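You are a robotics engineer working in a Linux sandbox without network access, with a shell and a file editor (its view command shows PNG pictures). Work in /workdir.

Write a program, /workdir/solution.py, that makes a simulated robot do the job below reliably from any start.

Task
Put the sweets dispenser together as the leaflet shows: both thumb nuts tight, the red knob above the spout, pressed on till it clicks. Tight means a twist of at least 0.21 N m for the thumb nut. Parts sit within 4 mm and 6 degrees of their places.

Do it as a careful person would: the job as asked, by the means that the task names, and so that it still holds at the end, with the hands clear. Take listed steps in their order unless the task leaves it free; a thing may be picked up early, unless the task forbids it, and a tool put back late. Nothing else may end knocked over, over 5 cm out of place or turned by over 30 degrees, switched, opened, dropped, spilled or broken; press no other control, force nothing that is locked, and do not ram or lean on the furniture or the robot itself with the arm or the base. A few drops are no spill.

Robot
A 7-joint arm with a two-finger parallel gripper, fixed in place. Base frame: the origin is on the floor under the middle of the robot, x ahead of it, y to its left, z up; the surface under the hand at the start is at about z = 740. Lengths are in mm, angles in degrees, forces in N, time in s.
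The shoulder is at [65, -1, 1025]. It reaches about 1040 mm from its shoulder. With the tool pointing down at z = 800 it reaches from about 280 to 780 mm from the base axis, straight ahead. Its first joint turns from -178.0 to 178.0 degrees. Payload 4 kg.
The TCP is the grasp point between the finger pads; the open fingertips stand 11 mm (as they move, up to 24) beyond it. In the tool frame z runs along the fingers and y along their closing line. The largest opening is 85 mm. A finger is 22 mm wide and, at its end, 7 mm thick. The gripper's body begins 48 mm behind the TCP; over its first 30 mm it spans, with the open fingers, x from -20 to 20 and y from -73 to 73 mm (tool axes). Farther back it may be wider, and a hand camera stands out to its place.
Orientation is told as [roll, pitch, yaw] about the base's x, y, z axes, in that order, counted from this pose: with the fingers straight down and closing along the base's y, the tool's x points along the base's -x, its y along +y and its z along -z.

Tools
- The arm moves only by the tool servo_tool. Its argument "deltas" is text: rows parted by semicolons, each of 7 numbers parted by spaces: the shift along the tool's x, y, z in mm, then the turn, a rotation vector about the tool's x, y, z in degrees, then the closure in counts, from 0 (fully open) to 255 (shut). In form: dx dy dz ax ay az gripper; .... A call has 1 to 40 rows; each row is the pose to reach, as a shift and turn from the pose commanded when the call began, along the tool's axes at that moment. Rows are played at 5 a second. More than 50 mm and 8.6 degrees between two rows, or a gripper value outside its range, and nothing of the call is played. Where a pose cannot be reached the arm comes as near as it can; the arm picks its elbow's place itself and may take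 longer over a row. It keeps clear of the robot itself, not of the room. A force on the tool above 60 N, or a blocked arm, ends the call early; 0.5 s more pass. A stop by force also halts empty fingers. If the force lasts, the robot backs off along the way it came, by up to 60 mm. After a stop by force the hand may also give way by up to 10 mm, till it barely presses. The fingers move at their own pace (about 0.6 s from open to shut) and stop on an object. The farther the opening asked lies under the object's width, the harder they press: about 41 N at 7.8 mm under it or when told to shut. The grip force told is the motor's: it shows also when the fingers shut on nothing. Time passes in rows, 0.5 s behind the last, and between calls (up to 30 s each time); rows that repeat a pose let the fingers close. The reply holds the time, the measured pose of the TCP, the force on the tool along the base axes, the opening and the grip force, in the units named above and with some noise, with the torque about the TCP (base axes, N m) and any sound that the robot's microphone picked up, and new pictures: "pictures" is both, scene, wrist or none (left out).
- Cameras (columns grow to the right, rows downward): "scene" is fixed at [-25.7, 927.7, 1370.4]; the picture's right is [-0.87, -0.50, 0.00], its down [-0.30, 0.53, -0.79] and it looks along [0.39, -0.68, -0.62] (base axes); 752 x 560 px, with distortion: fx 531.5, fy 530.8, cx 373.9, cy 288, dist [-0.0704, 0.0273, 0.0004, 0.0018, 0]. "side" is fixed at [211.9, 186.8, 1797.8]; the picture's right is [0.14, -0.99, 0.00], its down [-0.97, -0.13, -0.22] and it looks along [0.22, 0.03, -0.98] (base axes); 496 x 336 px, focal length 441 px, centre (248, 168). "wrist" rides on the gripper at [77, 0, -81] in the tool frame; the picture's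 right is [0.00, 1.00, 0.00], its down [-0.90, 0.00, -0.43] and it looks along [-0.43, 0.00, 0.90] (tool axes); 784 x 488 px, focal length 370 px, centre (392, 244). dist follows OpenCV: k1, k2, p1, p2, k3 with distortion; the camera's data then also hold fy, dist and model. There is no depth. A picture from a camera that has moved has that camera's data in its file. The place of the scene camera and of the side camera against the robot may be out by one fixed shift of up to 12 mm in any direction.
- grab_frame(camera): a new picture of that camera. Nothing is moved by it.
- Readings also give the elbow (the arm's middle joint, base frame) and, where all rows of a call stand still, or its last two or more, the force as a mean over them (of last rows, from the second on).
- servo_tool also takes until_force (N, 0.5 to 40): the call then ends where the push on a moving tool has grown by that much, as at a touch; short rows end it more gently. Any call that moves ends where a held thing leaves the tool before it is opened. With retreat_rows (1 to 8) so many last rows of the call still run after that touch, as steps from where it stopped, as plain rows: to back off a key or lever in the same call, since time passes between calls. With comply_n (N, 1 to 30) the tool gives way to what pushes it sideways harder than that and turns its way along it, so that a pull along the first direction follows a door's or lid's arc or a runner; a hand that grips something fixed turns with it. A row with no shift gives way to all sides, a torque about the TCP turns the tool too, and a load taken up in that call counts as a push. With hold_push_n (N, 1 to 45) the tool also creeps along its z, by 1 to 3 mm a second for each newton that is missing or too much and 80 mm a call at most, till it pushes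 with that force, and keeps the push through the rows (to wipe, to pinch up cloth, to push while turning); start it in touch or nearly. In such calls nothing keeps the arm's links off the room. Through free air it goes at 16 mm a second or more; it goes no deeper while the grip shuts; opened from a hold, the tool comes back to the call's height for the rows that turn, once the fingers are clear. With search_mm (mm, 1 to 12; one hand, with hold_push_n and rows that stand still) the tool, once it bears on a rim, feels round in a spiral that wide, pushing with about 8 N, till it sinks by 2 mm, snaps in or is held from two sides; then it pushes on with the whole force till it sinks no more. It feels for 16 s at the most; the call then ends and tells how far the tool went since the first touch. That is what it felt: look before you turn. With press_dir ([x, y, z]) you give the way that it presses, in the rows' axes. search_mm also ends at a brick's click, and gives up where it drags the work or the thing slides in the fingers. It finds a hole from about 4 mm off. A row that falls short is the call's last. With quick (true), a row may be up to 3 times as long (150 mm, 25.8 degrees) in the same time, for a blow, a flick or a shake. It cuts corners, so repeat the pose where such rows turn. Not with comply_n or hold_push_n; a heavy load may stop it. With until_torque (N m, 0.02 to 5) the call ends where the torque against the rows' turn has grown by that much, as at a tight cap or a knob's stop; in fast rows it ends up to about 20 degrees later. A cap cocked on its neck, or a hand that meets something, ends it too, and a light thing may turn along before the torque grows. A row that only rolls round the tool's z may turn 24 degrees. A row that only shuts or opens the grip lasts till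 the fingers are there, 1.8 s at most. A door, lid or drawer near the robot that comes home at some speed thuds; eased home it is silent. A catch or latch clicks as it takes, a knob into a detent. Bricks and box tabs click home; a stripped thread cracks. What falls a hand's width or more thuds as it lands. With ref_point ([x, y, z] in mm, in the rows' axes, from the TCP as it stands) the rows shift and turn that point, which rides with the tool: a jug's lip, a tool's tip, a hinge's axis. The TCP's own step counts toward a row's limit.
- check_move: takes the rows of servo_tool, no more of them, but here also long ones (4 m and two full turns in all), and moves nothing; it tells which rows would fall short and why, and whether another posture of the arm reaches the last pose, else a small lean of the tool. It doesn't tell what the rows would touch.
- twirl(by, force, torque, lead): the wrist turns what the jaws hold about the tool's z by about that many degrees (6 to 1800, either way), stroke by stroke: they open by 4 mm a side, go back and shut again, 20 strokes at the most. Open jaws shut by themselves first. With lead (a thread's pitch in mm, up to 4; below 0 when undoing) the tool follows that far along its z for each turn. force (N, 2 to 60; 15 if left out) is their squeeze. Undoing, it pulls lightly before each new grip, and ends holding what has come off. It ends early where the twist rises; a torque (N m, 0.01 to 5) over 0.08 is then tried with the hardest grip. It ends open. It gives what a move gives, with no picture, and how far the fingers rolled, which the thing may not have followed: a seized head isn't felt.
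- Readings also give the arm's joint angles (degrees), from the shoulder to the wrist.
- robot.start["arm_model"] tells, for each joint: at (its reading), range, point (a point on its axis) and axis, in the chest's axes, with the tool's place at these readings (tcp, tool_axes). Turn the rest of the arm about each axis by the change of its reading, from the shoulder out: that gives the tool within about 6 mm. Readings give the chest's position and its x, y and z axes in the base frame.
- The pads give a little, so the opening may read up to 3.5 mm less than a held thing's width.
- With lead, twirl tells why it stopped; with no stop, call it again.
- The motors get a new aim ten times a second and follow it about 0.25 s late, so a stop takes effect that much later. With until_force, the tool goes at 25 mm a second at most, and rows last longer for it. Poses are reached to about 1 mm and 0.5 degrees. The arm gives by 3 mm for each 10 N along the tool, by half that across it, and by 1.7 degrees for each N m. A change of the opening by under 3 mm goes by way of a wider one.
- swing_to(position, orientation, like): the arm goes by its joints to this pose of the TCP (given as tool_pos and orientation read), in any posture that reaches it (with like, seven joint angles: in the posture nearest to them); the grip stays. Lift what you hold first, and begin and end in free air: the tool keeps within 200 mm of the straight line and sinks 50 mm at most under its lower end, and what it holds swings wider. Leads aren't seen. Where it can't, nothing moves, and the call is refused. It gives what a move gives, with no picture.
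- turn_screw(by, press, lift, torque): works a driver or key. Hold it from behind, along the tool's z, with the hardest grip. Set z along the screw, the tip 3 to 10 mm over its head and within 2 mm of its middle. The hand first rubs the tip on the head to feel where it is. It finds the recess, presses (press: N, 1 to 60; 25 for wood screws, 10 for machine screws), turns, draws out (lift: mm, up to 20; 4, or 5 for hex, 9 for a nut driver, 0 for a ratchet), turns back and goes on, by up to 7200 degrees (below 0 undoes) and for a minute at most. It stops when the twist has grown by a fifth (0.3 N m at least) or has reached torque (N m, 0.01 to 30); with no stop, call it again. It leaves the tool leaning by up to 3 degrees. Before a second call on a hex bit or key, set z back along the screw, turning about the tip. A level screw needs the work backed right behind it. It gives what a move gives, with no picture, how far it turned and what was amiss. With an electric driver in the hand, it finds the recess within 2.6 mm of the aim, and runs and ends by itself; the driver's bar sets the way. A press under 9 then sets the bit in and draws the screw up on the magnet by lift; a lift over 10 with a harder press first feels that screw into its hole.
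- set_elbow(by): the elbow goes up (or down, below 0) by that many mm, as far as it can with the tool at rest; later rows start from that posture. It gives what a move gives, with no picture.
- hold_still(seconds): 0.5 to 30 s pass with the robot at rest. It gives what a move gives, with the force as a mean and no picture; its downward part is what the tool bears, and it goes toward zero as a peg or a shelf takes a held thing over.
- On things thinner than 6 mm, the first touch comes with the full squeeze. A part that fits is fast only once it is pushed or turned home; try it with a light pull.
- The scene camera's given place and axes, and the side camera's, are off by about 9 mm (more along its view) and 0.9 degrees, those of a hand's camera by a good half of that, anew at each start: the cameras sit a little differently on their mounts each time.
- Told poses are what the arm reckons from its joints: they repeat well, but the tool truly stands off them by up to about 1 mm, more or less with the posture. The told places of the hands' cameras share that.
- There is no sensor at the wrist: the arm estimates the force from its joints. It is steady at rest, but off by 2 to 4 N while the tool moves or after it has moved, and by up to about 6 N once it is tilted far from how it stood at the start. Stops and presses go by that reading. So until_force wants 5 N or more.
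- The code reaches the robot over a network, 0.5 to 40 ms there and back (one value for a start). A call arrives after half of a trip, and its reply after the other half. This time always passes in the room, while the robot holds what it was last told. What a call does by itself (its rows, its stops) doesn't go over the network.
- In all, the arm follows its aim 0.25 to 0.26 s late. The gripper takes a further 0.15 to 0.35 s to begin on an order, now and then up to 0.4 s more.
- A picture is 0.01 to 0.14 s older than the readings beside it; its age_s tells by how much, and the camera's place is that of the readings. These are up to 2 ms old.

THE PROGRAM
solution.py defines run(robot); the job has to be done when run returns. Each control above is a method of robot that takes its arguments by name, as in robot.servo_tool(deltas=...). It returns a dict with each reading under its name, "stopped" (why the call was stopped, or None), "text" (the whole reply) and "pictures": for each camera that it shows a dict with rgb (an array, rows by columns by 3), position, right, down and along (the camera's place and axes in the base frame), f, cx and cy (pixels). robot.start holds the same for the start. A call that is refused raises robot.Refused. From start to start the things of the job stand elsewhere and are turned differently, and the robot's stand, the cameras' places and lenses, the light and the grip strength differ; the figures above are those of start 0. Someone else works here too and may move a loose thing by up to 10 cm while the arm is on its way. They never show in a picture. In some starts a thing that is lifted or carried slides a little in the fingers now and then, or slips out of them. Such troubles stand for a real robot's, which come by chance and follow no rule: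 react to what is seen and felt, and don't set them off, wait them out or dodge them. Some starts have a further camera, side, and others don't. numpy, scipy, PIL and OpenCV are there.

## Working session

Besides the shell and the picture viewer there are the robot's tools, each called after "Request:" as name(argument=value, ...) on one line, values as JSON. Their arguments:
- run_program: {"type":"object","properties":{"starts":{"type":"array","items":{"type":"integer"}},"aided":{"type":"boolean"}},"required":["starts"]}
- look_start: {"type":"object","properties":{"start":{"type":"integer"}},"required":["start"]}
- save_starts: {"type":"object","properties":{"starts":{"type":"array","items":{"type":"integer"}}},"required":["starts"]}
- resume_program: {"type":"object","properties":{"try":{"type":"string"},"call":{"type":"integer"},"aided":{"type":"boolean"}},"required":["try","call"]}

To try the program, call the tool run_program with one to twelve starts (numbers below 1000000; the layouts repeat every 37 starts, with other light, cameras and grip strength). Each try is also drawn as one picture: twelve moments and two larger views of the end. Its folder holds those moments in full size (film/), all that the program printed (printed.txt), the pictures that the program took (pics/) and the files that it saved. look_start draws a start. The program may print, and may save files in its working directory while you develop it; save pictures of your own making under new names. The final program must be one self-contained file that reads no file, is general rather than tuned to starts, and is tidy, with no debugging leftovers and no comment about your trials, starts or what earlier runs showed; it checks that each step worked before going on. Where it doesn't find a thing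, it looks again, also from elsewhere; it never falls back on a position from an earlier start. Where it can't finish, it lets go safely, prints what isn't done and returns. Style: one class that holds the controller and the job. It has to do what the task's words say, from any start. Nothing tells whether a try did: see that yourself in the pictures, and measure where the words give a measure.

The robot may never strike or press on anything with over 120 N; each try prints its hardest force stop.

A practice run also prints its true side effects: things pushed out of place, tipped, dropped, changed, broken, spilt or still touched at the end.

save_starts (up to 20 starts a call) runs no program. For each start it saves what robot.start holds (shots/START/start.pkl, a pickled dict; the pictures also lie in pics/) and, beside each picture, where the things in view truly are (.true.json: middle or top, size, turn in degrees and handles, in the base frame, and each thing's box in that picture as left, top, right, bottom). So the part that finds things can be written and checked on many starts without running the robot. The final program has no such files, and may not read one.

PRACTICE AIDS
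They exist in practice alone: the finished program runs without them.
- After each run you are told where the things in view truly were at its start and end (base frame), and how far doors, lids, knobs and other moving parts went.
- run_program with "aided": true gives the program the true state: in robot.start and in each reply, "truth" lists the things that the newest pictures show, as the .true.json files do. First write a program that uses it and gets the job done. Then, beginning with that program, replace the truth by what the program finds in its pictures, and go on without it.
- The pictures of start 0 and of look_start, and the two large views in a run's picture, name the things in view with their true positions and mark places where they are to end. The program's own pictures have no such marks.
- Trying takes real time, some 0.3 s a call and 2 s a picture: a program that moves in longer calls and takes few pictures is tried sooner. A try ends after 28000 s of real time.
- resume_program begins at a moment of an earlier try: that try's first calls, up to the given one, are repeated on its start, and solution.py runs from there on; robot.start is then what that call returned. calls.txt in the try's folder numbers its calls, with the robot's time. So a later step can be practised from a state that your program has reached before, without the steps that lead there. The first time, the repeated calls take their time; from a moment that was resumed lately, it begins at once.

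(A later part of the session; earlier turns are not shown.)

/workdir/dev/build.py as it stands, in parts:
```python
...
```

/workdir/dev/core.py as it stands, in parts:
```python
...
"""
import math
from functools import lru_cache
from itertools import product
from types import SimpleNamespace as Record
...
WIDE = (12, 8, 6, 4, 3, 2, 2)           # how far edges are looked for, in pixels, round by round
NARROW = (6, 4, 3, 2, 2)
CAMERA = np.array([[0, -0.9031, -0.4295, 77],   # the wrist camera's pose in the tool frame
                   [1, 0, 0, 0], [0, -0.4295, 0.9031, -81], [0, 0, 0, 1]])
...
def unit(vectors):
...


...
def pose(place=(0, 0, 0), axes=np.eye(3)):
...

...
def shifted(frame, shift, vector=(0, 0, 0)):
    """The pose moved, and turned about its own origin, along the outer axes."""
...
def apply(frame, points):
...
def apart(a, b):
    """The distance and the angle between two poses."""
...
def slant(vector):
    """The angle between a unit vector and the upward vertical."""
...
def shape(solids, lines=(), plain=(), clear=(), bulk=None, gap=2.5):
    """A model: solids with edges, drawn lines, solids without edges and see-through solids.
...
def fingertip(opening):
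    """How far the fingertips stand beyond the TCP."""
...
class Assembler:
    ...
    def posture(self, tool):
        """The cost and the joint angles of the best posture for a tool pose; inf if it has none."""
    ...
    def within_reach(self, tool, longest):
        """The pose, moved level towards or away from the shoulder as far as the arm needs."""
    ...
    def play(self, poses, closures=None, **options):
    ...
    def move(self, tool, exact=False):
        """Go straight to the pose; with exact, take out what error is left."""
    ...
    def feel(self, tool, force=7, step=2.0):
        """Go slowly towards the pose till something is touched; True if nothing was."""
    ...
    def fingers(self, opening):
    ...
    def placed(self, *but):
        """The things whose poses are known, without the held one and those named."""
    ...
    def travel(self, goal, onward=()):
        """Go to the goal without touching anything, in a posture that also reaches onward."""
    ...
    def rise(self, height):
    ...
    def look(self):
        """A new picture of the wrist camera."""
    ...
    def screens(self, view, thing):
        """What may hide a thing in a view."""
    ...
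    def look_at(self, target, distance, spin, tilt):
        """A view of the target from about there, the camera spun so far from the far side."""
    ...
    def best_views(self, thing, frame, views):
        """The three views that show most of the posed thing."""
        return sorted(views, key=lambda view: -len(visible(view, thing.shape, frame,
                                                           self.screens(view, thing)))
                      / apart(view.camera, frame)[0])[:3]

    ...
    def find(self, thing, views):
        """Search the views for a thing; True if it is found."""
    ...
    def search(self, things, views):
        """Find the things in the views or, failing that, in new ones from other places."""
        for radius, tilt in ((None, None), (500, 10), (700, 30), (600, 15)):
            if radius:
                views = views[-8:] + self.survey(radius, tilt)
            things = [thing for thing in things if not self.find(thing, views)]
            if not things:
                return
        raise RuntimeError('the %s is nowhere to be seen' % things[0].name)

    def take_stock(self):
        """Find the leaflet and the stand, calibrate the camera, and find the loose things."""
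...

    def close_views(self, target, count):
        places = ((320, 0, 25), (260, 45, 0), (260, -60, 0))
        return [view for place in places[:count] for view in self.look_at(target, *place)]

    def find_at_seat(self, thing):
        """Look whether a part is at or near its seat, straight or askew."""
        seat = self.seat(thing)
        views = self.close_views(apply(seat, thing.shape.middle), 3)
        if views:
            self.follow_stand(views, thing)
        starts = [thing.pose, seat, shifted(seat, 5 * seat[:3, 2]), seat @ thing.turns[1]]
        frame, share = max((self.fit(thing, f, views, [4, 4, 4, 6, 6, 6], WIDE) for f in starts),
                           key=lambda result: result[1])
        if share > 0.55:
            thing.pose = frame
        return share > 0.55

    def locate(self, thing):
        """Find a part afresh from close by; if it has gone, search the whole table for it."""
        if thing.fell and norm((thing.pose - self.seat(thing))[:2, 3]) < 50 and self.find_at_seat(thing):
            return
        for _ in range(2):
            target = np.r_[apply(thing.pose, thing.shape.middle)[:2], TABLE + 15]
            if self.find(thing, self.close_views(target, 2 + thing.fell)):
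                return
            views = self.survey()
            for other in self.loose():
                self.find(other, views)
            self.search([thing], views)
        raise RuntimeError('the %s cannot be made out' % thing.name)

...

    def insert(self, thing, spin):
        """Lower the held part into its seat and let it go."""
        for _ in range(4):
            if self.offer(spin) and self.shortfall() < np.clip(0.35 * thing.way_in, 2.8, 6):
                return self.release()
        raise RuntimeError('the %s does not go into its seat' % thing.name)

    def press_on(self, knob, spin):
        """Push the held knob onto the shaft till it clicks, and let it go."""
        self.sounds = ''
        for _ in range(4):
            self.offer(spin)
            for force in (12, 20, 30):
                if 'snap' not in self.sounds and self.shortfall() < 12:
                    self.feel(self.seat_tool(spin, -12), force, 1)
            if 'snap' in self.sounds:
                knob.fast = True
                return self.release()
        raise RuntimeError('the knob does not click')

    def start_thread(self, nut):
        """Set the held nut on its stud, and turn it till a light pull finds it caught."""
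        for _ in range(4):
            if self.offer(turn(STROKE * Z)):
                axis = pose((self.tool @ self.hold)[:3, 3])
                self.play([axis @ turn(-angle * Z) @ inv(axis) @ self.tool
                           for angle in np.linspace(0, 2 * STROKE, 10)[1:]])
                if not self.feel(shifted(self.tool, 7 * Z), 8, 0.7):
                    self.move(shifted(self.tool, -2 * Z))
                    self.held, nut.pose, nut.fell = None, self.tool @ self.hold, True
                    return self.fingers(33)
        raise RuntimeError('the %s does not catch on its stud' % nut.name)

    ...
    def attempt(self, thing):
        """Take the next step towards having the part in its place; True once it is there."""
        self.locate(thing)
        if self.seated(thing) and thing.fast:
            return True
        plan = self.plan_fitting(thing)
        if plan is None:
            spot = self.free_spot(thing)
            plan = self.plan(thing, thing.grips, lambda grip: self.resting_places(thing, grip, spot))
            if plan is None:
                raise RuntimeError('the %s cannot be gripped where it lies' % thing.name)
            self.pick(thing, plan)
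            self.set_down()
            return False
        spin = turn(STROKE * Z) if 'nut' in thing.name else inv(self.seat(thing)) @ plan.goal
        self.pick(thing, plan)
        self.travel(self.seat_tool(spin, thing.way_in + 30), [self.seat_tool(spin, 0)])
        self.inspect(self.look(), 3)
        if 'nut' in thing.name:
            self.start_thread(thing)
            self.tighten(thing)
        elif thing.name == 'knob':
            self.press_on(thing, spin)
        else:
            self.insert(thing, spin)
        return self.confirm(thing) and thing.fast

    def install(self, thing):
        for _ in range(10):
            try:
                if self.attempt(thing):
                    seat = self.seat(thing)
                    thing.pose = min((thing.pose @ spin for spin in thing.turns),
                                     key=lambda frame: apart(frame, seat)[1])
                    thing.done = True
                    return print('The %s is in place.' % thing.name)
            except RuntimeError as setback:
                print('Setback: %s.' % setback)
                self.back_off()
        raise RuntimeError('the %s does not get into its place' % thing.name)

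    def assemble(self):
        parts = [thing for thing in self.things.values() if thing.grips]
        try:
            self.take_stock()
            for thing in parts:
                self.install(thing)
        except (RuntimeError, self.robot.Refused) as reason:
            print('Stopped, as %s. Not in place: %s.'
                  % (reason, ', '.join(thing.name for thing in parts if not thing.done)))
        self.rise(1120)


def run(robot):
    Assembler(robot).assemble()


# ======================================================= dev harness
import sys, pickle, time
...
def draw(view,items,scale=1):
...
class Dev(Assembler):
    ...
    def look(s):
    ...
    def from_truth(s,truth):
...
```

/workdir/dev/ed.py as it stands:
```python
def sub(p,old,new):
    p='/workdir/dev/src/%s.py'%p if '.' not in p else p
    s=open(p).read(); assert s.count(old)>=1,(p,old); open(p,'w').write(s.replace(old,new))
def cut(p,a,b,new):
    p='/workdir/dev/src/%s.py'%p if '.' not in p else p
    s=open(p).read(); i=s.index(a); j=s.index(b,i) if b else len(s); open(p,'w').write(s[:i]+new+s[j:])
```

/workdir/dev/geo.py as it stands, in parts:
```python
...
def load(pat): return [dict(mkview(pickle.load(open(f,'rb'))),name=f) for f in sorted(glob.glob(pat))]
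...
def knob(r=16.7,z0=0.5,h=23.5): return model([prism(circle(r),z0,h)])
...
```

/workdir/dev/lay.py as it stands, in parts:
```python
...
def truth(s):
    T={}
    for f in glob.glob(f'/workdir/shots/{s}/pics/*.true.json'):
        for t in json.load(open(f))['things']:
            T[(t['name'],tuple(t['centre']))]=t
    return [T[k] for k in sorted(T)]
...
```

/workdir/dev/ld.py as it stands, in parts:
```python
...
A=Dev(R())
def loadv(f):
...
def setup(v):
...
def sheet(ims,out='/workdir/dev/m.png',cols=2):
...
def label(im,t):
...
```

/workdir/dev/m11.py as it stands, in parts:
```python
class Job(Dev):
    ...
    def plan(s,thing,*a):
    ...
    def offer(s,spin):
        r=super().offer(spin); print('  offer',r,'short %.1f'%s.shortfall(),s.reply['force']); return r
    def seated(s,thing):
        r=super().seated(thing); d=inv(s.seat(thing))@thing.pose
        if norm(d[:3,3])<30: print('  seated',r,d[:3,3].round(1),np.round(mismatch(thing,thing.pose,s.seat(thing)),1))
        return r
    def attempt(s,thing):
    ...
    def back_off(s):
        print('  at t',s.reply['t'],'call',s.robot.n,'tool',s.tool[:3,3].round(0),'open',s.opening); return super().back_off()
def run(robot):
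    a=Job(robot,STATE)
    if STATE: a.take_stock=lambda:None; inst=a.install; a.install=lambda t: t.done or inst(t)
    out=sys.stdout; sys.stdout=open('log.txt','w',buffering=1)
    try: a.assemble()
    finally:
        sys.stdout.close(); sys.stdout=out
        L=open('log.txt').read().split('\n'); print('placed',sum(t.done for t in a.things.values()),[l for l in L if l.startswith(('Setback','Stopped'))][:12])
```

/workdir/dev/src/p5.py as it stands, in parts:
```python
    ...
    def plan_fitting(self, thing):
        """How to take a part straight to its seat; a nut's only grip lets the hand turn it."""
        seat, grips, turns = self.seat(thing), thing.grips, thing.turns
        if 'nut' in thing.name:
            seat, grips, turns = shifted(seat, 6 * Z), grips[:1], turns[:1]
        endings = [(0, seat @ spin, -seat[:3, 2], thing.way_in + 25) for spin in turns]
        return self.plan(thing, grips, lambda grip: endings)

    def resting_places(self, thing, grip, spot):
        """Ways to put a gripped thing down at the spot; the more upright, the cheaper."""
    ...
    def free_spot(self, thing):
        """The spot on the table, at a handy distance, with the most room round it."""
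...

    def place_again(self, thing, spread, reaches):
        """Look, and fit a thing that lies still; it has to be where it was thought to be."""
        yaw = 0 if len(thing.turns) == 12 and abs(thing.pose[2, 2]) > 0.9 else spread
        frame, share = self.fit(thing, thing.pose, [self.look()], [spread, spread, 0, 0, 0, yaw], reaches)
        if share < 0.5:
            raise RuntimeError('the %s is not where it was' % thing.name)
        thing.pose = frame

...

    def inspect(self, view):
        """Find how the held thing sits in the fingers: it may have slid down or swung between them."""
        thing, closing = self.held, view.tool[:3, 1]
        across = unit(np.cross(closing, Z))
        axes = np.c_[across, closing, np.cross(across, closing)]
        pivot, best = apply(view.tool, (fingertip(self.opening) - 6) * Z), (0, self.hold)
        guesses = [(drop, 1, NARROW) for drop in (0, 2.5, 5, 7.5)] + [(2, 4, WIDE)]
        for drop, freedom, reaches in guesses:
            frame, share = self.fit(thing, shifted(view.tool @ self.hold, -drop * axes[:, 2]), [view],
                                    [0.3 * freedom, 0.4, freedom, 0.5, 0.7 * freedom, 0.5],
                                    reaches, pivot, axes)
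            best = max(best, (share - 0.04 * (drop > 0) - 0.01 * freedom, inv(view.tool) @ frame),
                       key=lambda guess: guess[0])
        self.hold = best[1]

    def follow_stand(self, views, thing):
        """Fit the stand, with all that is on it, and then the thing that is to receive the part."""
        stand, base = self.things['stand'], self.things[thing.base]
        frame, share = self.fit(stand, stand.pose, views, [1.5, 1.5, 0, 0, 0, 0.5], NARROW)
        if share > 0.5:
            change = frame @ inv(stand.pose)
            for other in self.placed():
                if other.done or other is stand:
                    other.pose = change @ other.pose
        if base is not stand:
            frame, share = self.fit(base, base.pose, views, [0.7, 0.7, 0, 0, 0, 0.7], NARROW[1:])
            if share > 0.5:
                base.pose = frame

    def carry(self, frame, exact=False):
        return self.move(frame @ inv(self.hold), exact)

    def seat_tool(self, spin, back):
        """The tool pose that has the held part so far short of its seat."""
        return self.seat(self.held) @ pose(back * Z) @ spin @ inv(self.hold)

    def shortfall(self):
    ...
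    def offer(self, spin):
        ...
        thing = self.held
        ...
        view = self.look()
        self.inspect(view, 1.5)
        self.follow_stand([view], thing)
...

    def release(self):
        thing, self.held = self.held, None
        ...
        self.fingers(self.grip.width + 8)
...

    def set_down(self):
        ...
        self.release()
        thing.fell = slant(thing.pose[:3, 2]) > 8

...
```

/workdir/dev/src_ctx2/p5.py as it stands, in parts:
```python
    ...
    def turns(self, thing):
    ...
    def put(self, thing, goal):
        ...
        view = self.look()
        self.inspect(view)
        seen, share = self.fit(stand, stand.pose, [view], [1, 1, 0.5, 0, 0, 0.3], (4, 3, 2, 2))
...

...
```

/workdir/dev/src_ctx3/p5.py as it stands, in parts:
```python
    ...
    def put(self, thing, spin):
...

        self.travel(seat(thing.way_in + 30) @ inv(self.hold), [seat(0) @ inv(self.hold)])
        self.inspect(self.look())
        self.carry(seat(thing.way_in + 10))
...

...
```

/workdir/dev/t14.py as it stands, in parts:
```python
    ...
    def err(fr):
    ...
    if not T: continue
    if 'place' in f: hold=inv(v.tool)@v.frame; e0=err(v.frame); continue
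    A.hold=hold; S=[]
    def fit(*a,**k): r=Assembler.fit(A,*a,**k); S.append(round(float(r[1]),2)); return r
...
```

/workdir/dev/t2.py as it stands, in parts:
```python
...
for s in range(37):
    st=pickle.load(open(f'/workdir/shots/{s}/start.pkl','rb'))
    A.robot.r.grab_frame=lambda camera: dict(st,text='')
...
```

```bash
cd /workdir/dev; cat > ov.py <<'E'
from ld import *
# ov.py folder n n ... : whole views with the fitted thing
ims=[]
for n in sys.argv[2:]:
    v=loadv(glob.glob('/workdir/runs/%s/v%03d_*.pkl'%(sys.argv[1],int(n)))[0]); setup(v)
    if hasattr(v,'name'): th=A.things[v.name]; im=draw(v,[(th.shape,v.frame,A.screens(v,th))])
    else: im=draw(v,[(t.shape,t.pose,A.screens(v,t)) for t in A.placed()])
    ims.append(label(im[::-1,::-1],v.file[:-4]))
sheet(ims,cols=2)
E
python3 ov.py 031_start13 144 146 147 19; python3 - <<'E'
import pickle
d=pickle.load(open('/workdir/runs/031_start13/v144_place_again_ticket.pkl','rb'))
print([t for t in d['truth'] if 'ticket' in t['name']])
E
grep -n 'v14[4-6]' ../runs/031_start13/log.txt
```

```text
[{'name': 'sweets ticket', 'centre': [759.0, 82.0, 770.0], 'size': [70.0, 3.0, 50.0], 'yaw': -82.0, 'tilt': 5, 'foot_top_z': [745.0, 795.0]}, {'name': 'ticket rest', 'centre': [761.0, 82.0, 748.0], 'size': [60.0, 36.0, 16.0], 'yaw': -82.0, 'tilt': 0, 'foot_top_z': [740.0, 756.0]}]
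200:  v144 place_again ticket 1.00 d [-0.1 -0.   0. ] [ 0.   0.  -0.1] err [ 0.3 -1.5 -0.2] yaw 0.2 tilt 5
201:  v145 place_again ticket 0.85 d [-0.2  0.2 -0. ] [0.  0.  0.2] err [ 0.1 -1.3 -0.2] yaw 0.3 tilt 5
202:  v146 place_again ticket 0.89 d [-0.1 -2.2  0. ] [ 0.  -0.   0.1] err [-0.1 -3.5 -0.2] yaw -0.6 tilt 5
```

View /workdir/dev/m.png

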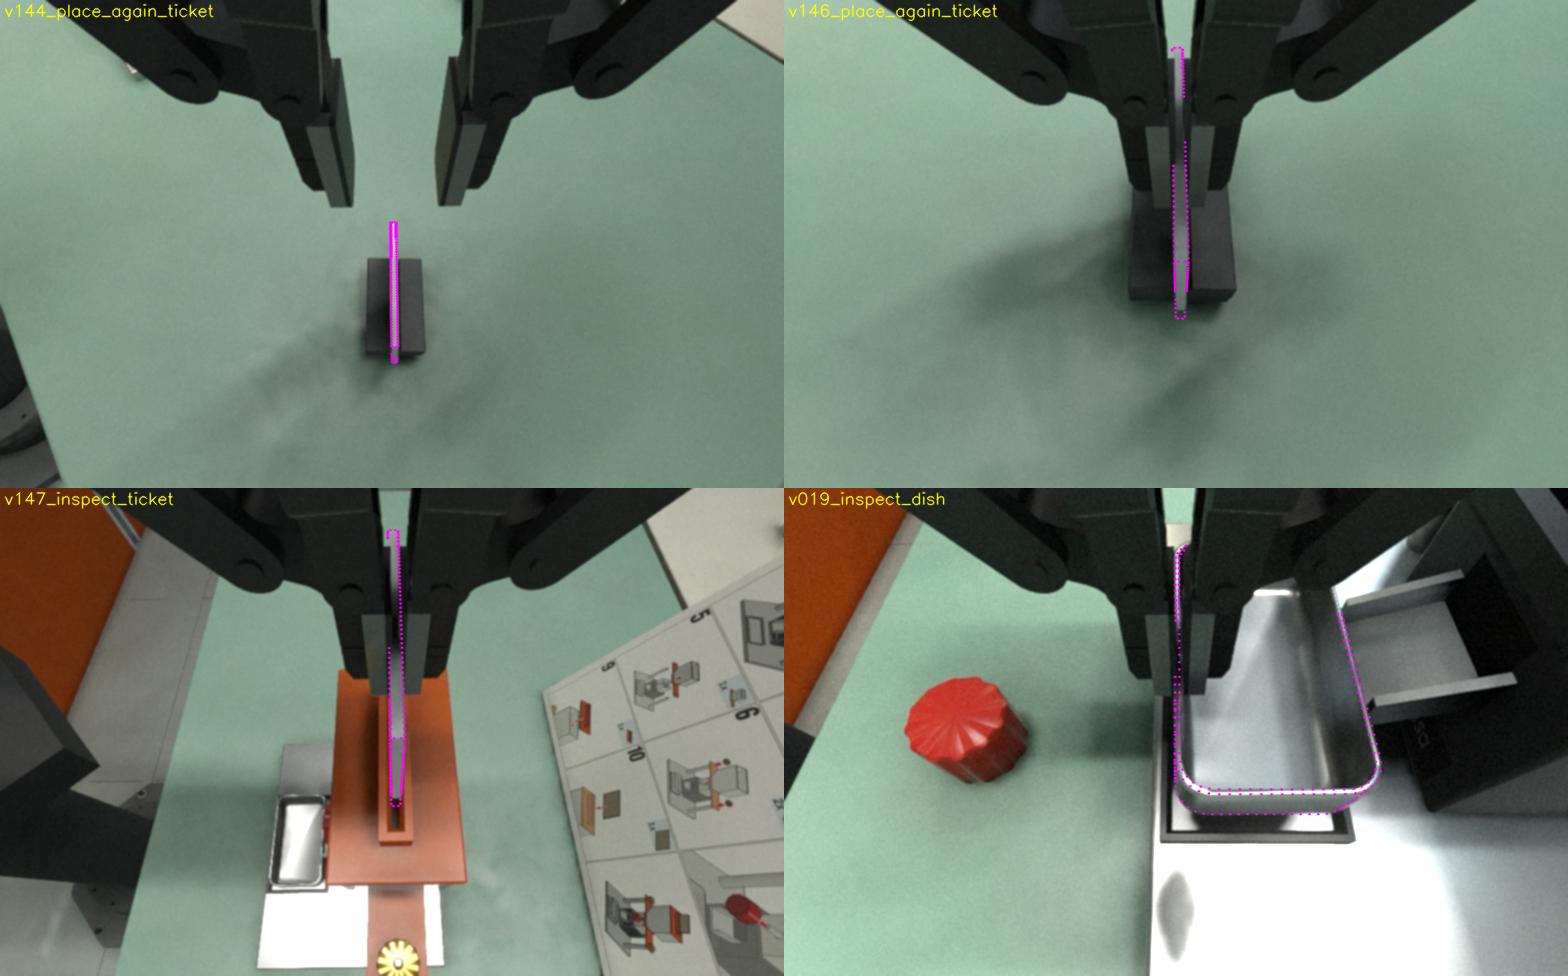

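```bash
cd /workdir/dev; python3 - <<'E'
from ed import *
cut('p5','        pivot, best = apply(view.tool','    def follow_stand','''        pivot, best = apply(view.tool, (fingertip(self.opening) - 6) * Z), (0, self.hold)
        for drop in (0, 2.5, 5, 7.5, 10):
            frame, share = self.fit(thing, shifted(view.tool @ self.hold, -drop * axes[:, 2]), [view],
                                    [0.5, 0.5, 1, 0.6, 1.5, 0.6], NARROW, pivot, axes)
            best = max(best, (share - 0.05 * (drop > 0), inv(view.tool) @ frame),
                       key=lambda guess: guess[0])
        self.hold = best[1]

''')
s=open('t14.py').read()
s=s.replace("if 'place' in f: hold=inv(v.tool)@v.frame; e0=err(v.frame); continue","if 'place' in f: hold=inv(v.tool)@v.old; e0=err(v.old); continue")
open('t14.py','w').write(s)
E
python3 build.py; OMP_NUM_THREADS=1 python3 t14.py 031_start13 031_start0 | sed 's/  */ /g; s/old \[[^]]*\]//'
```

```text
v018_dish pick [ 1.1 -0.4 -0.4] asheld [ 0.8 0. -0.2] new [ 0.9 -0.1 -0.8]  [0.65, 0.66, 0.59, 0.54, 0.42] rot 0.9
v019_dish pick [ 1.1 -0.4 -0.4] asheld [ 1. 0.3 -1.3] new [ 0.8 0.6 -3.3]  [0.67, 0.74, 0.63, 0.5, 0.48] rot 0.3
v028_housing pick [-0.2 -1. -0.5] asheld [ 0.1 -1.1 0.1] new [ 0.2 -1.5 0.2]  [0.76, 0.48, 0.36, 0.42, 0.4] rot 0.4
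v029_housing pick [-0.2 -1. -0.5] asheld [-0.1 -0.8 -0.6] new [-0.1 -0.8 -0.6]  [0.74, 0.48, 0.33, 0.37, 0.37] rot 0.2
v038_wheel pick [ 0.5 -0.1 -0. ] asheld [ 0.5 -1.1 -0.2] new [ 0.4 -1. -0. ]  [0.82, 0.77, 0.38, 0.32, 0.25] rot 0.1
v039_wheel pick [ 0.5 -0.1 -0. ] asheld [ 0.5 -0.6 -0.1] new [ 0.6 -0.5 -0. ]  [0.81, 0.76, 0.38, 0.29, 0.29] rot 0.2
v050_hopper pick [ 0.4 -0.9 0.3] asheld [ 0.8 -1. -0. ] new [ 0.7 -1. -0.5]  [0.75, 0.73, 0.64, 0.32, 0.36] rot 0.1
v051_hopper pick [ 0.4 -0.9 0.3] asheld [ 0.9 -1.3 -0.3] new [ 0.7 -1.3 -0.4]  [0.75, 0.72, 0.41, 0.33, 0.34] rot 0.1
v060_left_nut pick [-0.1 -1.1 -0.6] asheld [ 0.1 -0.6 -0.8] new [ 0.3 -0.5 -0.9]  [0.65, 0.63, 0.25, 0.23, 0.25] rot 0.8
v061_left_nut pick [-0.1 -1.1 -0.6] asheld [ 0.6 -0.8 -0.1] new [ 0.7 -0.8 -0.3]  [0.68, 0.66, 0.28, 0.28, 0.27] rot 0.2
v070_right_nut pick [-0.2 -1.6 -0.6] asheld [ 0.7 -1.8 0.2] new [ 0.6 -1.7 0.6]  [0.64, 0.56, 0.17, 0.37, 0.27] rot 0.2
v071_right_nut pick [-0.2 -1.6 -0.6] asheld [ 0.4 -1.8 0.1] new [ 0.4 -1.4 -0.4]  [0.62, 0.66, 0.27, 0.31, 0.33] rot 0.4
v080_knob pick [-0.2 -0.6 -0.2] asheld [ 0. -1.8 0.1] new [-0. -1.8 0.9]  [0.66, 0.61, 0.4, 0.51, 0.54] rot 0.1
v081_knob pick [-0.2 -0.6 -0.2] asheld [ 0.2 -1.8 0.2] new [ 0.2 -1.9 0.9]  [0.77, 0.62, 0.52, 0.45, 0.47] rot 0.1
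v084_knob pick [-0.2 -0.6 -0.2] asheld [-0.5 -1.1 1.7] new [-0.5 -1.1 1.9]  [0.76, 0.64, 0.45, 0.43, 0.47] rot 0.1
v087_knob pick [-0.2 -0.6 -0.2] asheld [-0.3 -1.4 1.6] new [-0.3 -1.4 1.6]  [0.81, 0.75, 0.45, 0.46, 0.46] rot 0.1
v090_knob pick [-0.2 -0.6 -0.2] asheld [-0.5 -1.1 1.9] new [-0.4 -1.1 2. ]  [0.79, 0.68, 0.53, 0.49, 0.47] rot 0.1
v111_knob pick [-0.5 -1.4 -1.2] asheld [-0.9 -1.8 -1. ] new [-1. -1.4 0.1]  [0.54, 0.18, 0.19, 0.17, 0.1] rot 0.4
v112_knob pick [-0.5 -1.4 -1.2] asheld [-0.9 -1.7 -0.1] new [-0.8 -1.6 -0.1]  [0.53, 0.23, 0.2, 0.24, 0.06] rot 0.1
v123_baffle pick [ 0. -0.5 -0.2] asheld [-0. -0.2 -0.6] new [ 0.2 -0.5 -1.2]  [0.79, 0.78, 0.57, 0.27, 0.21] rot 0.4
v124_baffle pick [ 0. -0.5 -0.2] asheld [ 0.5 -1. -1. ] new [ 0.6 -1.1 -1.2]  [0.8, 0.74, 0.54, 0.22, 0.2] rot 0.1
v135_lid pick [ 0.4 -2. -0.1] asheld [-0.4 -1.3 0.1] new [-0.2 -1. -0.4]  [0.69, 0.62, 0.5, 0.47, 0.37] rot 0.4
v136_lid pick [ 0.4 -2. -0.1] asheld [ 0.1 -1.1 -1.2] new [ 0.1 -1.1 -1.2]  [0.68, 0.67, 0.53, 0.46, 0.35] rot 0.1
v147_ticket pick [ 0.1 -1.3 -0.2] asheld [ 0.8 -0.9 -0.4] new [ 0.5 -1.2 0.1]  [0.93, 0.87, 0.9, 0.87, 0.79] rot 0.5
v148_ticket pick [ 0.1 -1.3 -0.2] asheld [ 0.9 -1.1 -0.2] new [ 0.9 -1.2 -0.1]  [0.93, 0.9, 0.91, 0.8, 0.8] rot 0.2
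v151_ticket pick [ 0.1 -1.3 -0.2] asheld [ 0.7 -2. 0.6] new [ 0.7 -2. 0.7]  [0.91, 0.9, 0.89, 0.8, 0.78] rot 0.1
v154_ticket pick [ 0.1 -1.3 -0.2] asheld [ 0.9 -2. 0.4] new [ 1. -2.1 0.4]  [0.91, 0.9, 0.91, 0.85, 0.79] rot 0.1
v157_ticket pick [ 0.1 -1.3 -0.2] asheld [ 1.2 -1.3 0.2] new [ 1.2 -1.4 0.3]  [0.92, 0.87, 0.86, 0.79, 0.75] rot 0.1
v017_dish pick [-2.6 -1.3 -0.4] asheld [-0.9 -1.5 4.5] new [-1.6 -1.2 1.2]  [0.66, 0.78, 0.72, 0.63, 0.52] rot 0.4
v018_dish pick [-2.6 -1.3 -0.4] asheld [-1.3 -1.9 1.4] new [-1.7 -1.6 1.3]  [0.89, 0.66, 0.61, 0.44, 0.44] rot 0.9
v027_housing pick [-1.5 -0.6 -0.5] asheld [-2.5 -1.1 0.3] new [-1.6 -1.3 1.3]  [0.79, 0.32, 0.4, 0.3, 0.3] rot 0.3
v028_housing pick [-1.5 -0.6 -0.5] asheld [-1.6 -0.8 0.7] new [-1.4 -0.7 0.8]  [0.81, 0.81, 0.45, 0.38, 0.39] rot 0.2
v043_wheel pick [-0.3 -2.7 -0.3] asheld [-0.6 -1.1 -0. ] new [-0.4 -1. 0.5]  [0.87, 0.85, 0.42, 0.38, 0.26] rot 0.4
v044_wheel pick [-0.3 -2.7 -0.3] asheld [-0.8 -0.6 0.9] new [-0.7 -0.4 1.2]  [0.88, 0.82, 0.41, 0.35, 0.29] rot 0.2
v055_hopper pick [-1.3 -2. -0.7] asheld [-1. -1.7 6.6] new [-1. -1.2 0.7]  [0.41, 0.66, 0.83, 0.82, 0.69] rot 0.2
v056_hopper pick [-1.3 -2. -0.7] asheld [-1.8 -0.9 0.7] new [-1.9 -0.8 0.4]  [0.89, 0.81, 0.6, 0.4, 0.41] rot 0.2
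v065_left_nut pick [-2.4 -0.5 0.4] asheld [-0.6 -1.4 -0.2] new [-0.4 -1.2 0. ]  [0.64, 0.58, 0.2, 0.16, 0.3] rot 0.3
v066_left_nut pick [-2.4 -0.5 0.4] asheld [-0.8 -0.8 -0.2] new [-0.7 -0.7 -0.3]  [0.61, 0.62, 0.25, 0.19, 0.33] rot 0.2
v068_left_nut pick [-2.4 -0.5 0.4] asheld [-0.4 -0.5 -0.7] new [-0.3 -0.6 -0.7]  [0.7, 0.73, 0.22, 0.28, 0.36] rot 0.5
v077_right_nut pick [-1. -2.3 -0.6] asheld [-2.7 -0.7 0.1] new [-2.6 -0.2 0.3]  [0.73, 0.61, 0.25, 0.28, 0.42] rot 0.2
v078_right_nut pick [-1. -2.3 -0.6] asheld [-2.1 -0.6 0.1] new [-2.1 -0.6 0.2]  [0.69, 0.62, 0.28, 0.31, 0.33] rot 0.3
```

```bash
cd /workdir/dev; python3 - <<'E'
from ed import *
cut('p5','    def place_again(self','    def inspect','''    def place_again(self, thing, spread, reaches, least=0.5):
        """Look for the pose of a thing that lies still; it has to be about where it was."""
        yaw = 0 if len(thing.turns) == 12 and abs(thing.pose[2, 2]) > 0.9 else spread
        frame, share = self.fit(thing, thing.pose, [self.look()], [spread, spread, 0, 0, 0, yaw], reaches)
        if share < least:
            raise RuntimeError('the %s is not where it was' % thing.name)
        return frame

    def pick(self, thing, plan):
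        grip, thing.pose = plan.grip, plan.start
        tool = thing.pose @ grip.tool
        self.fingers(grip.opening)
        hovers = [tool @ pose(-back * Z) for back in (110, 85, 60)]
        self.travel(next(t for t in hovers if self.posture(t)[0] < math.inf), [tool])
        thing.pose = self.place_again(thing, 5, WIDE)
        self.feel(thing.pose @ grip.tool @ pose(-28 * Z), 10, 5)
        thing.pose = self.place_again(thing, 2, NARROW)
        tool = thing.pose @ grip.tool
        self.move(tool @ pose(-28 * Z), exact=True)
        if not self.feel(tool, 10, 3) and apart(self.tool, tool)[0] > 3:
            raise RuntimeError('the fingers met something on their way to the %s' % thing.name)
        self.move(tool, exact=True)
        self.grip, self.least, hold = grip, max(0.7, grip.width - 5), inv(self.tool) @ thing.pose
        self.fingers(0)
        if not self.least < self.opening < grip.width + 5:
            raise RuntimeError('the fingers missed the %s' % thing.name)
        self.place_again(thing, 2, NARROW, 0.35)
        self.held, self.hold = thing, hold
        self.move(self.within_reach(shifted(self.tool, 30 * Z), 728))

''')
sub('p5','''            seat, grips, turns = shifted(seat, 6 * Z), grips[:1], turns[:1]
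''','''            seat, grips, turns = shifted(seat, 6 * Z), grips[:1], turns[:1]
        if thing.name == 'knob':
            grips = [grip for grip in grips if slant(unit((grip.tool @ CAMERA)[:3, 3])) < 32]
''')
sub('p5','''"""How to take a part straight to its seat; a nut's only grip lets the hand turn it."""''','''"""How to take a part straight to its seat.

        A nut is held so that the hand can turn it, the knob so that the camera sees it end on.
        """''')
cut('p5','    def carry(self','    def seat_tool','')
sub('p5','self.inspect(view, 1.5)','self.inspect(view)')
sub('p5','''    def release(self):''','''    def grope(self):
        """Let the held part, which bears on a rim, feel round for its opening."""
        way = -self.seat(self.held)[:3, 2] @ self.tool[:3, :3]
        self.play([self.tool] * 3, hold_push_n=8, search_mm=4, press_dir=way.round(4).tolist())

    def release(self):''')
sub('p5',"        thing.fell = slant(thing.pose[:3, 2]) > 8","        thing.fell = slant(thing.pose[:3, 2]) > 8 or thing.name == 'ticket'")
cut('p6','    def insert(self','    def start_thread','''    def insert(self, thing, spin):
        """Lower the held part into its seat and let it go."""
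        limit = min(0.5 * thing.way_in, 9)
        for count in range(6):
            touched = self.offer(spin)
            if touched and count and self.shortfall() > limit:
                self.grope()
            if touched and self.shortfall() < limit:
                return self.release()
        raise RuntimeError('the %s does not go into its seat' % thing.name)

    def press_on(self, knob, spin):
        """Push the held knob onto the shaft till it clicks, and let it go."""
        self.sounds = ''
        for count in range(4):
            if self.offer(spin) and count and self.shortfall() > 12:
                self.grope()
            for force in (12, 20, 30):
                if 'snap' not in self.sounds and self.shortfall() < 12:
                    self.feel(self.tool @ pose(-12 * self.hold[:3, 2]), force, 1)
            if 'snap' in self.sounds:
                knob.fast = True
                return self.release()
        raise RuntimeError('the knob does not click')

''')
sub('p6','self.inspect(self.look(), 3)','self.inspect(self.look())')
cut('p6','    def install(self','def run(','''    def install(self, thing):
        for count in range(10):
            try:
                if count:
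                    self.back_off()
                if self.attempt(thing):
                    seat = self.seat(thing)
                    thing.pose = min((thing.pose @ spin for spin in thing.turns),
                                     key=lambda frame: apart(frame, seat)[1])
                    thing.done = True
                    return print('The %s is in place.' % thing.name)
            except RuntimeError as setback:
                print('Setback: %s.' % setback)
        raise RuntimeError('the %s does not get into its place' % thing.name)

    def assemble(self):
        parts = [thing for thing in self.things.values() if thing.grips]
        try:
            self.take_stock()
            for thing in parts:
                self.install(thing)
        except (RuntimeError, LookupError, self.robot.Refused) as reason:
            print('Stopped, as %s. Not in place: %s.'
                  % (reason, ', '.join(thing.name for thing in parts if not thing.done)))
            with suppress(RuntimeError, self.robot.Refused):
                self.back_off()
        if not self.held:
            self.rise(1120)


''')
sub('p1','import math\n','import math\nfrom contextlib import suppress\n')
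sub('p4b',"raise RuntimeError('the %s is nowhere","raise LookupError('the %s is nowhere")
sub('p4b','''"""The three views that show''','''"""The four views that show''')
sub('p4b',"/ apart(view.camera, frame)[0])[:3]","/ apart(view.camera, frame)[0])[:4]")
cut('p4b','    def close_views','    def find_at_seat','''    def close_views(self, target, count):
        places = ((320, 0, 25), (260, 45, 0), (260, -60, 0))
        return [view for place in places[:count] for view in self.look_at(target, *place)]

    def views_round(self, target):
        """Slanting views from close by, which show what way round a fallen part lies."""
        return [view for spin in (-135, -45, 45, 135) for view in self.look_at(target, 190, spin, -15)]

''')
sub('p4b','''            if self.find(thing, self.close_views(target, 2 + thing.fell)):
                return
''','''            if self.find(thing, self.close_views(target, 2 + thing.fell)):
                if thing.fell:
                    self.find(thing, self.views_round(apply(thing.pose, thing.shape.middle)))
                return
''')
sub('m11.py',"    def seated(","    def grope(s):\n        p=s.tool; super().grope(); print('  grope',(s.tool-p)[:3,3].round(1),'short %.1f'%s.shortfall(),s.reply['text'][:0],s.reply['stopped'])\n    def seated(")
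E
python3 build.py m11.py; cat > t15.py <<'E'
from ld import *
import json
# offline planning over layouts
for s in map(int,sys.argv[1:]):
    class R: start=pickle.load(open(f'/workdir/shots/{s}/start.pkl','rb')); Refused=Exception
    A=Dev(R()); T=[]
    for f in glob.glob(f'/workdir/shots/{s}/pics/*.true.json'):
        d=json.load(open(f)); d=d['things'] if isinstance(d,dict) else d
        for t in d:
            if 'centre' in t and not any(u['name']==t['name'] and norm(np.subtract(u['centre'],t['centre']))<3 for u in T): T.append(t)
    A.from_truth(T); st=A.things['stand'].pose
    if st is None: print(s,'no stand'); continue
    A.edges=np.array([[*-st[:2,1],100+st[:2,1]@A.shoulder[:2]*0+100]]); out=[]
    for th in A.things.values():
        if not th.grips: continue
        if th.pose is None: out.append(th.name+' ?')
        else:
            p=A.plan_fitting(th)
            if p is None:
                spot=A.free_spot(th); p=A.plan(th,th.grips,lambda g:A.resting_places(th,g,spot)); n=1
                while p is not None and n<4:
                    th.pose=p.goal
                    if slant(th.pose[:3,2])>8 and th.name!='wheel': out.append('(tilt %.0f)'%slant(th.pose[:3,2]))
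                    q=A.plan_fitting(th)
                    if q: break
                    spot=A.free_spot(th); p=A.plan(th,th.grips,lambda g:A.resting_places(th,g,spot)); n+=1
                out.append('%s REGRIP%d %s'%(th.name,n,p and '%d>%s'%(p.cost,q and round(q.cost))))
            elif p.cost>90 or th.name=='knob': out.append('%s %d(g%d %d %d)'%(th.name,p.cost,p.grip.cost,slant(-(p.start@p.grip.tool)[:3,2]),slant(-(p.goal@p.grip.tool)[:3,2])))
        th.pose=A.seat(th); th.done=True
    print(s,'r%.0f'%norm(st[:2,3]),'; '.join(out),flush=True)
E
ls ../shots/0/pics; head -c 400 ../shots/0/pics/*scene*.true.json
```

```text
000_scene.json
000_scene.png
000_scene.true.json
000_side.json
000_side.png
000_side.true.json
000_wrist.json
000_wrist.png
000_wrist.true.json
{"time_s": 0.0, "things": [{"name": "catch dish", "centre": [351.0, 174.0, 751.0], "size": [90.0, 51.0, 22.0], "yaw": -8.0, "tilt": 0, "foot_top_z": [740.0, 762.0], "box": [389, 257, 439, 291]}, {"name": "wheel housing", "centre": [431.0, 518.0, 766.0], "size": [58.0, 58.0, 53.0], "yaw": -65.0, "tilt": 0, "foot_top_z": [740.0, 793.0], "box": [243, 338, 292, 391]}, {"name": "paddle wheel", "centre"
```

```bash
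cd /workdir/dev; export OMP_NUM_THREADS=1; (timeout 570 python3 t15.py $(seq 0 18) > o1.txt 2>&1 & timeout 570 python3 t15.py $(seq 19 36) > o2.txt 2>&1; wait); cat o1.txt o2.txt
```

```text
0 r571 knob 159(g32 59 41)
1 r570 knob 166(g32 59 41); baffle 114(g20 30 30)
2 r624 knob 148(g16 45 52)
3 no stand
4 r621 knob 151(g16 45 52)
5 r621 knob 161(g32 59 30)
6 r622 knob 158(g32 59 30)
7 r576 left nut REGRIP1 50>11; knob 157(g32 59 41)
8 r571 knob 158(g32 59 41)
9 no stand
10 no stand
11 r624 knob 142(g32 59 30)
12 r576 knob REGRIP1 2>171
13 no stand
14 no stand
15 r521 knob 215(g32 59 41)
16 no stand
17 r526 knob 176(g32 59 41)
18 r596 knob 163(g16 45 52)
19 no stand
20 r570 knob 167(g16 45 52)
21 r575 knob 174(g32 59 41)
22 r526 left nut REGRIP1 45>10; right nut REGRIP1 43>11; knob 184(g32 59 41)
23 r575 knob 154(g32 59 41)
24 r583 knob 150(g16 45 52)
25 no stand
26 no stand
27 r621 knob 165(g16 45 52)
28 r621 knob 159(g32 59 29)
29 r575 knob 164(g16 45 52)
30 r571 knob 166(g32 59 41)
31 r571 right nut REGRIP1 41>11; knob 162(g32 59 41)
32 r571 knob 167(g32 59 41)
33 r621 knob 140(g32 59 29)
34 no stand
35 r682 hopper 108(g60 29 29); knob 139(g16 29 64); baffle REGRIP1 88>18
36 no stand
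```

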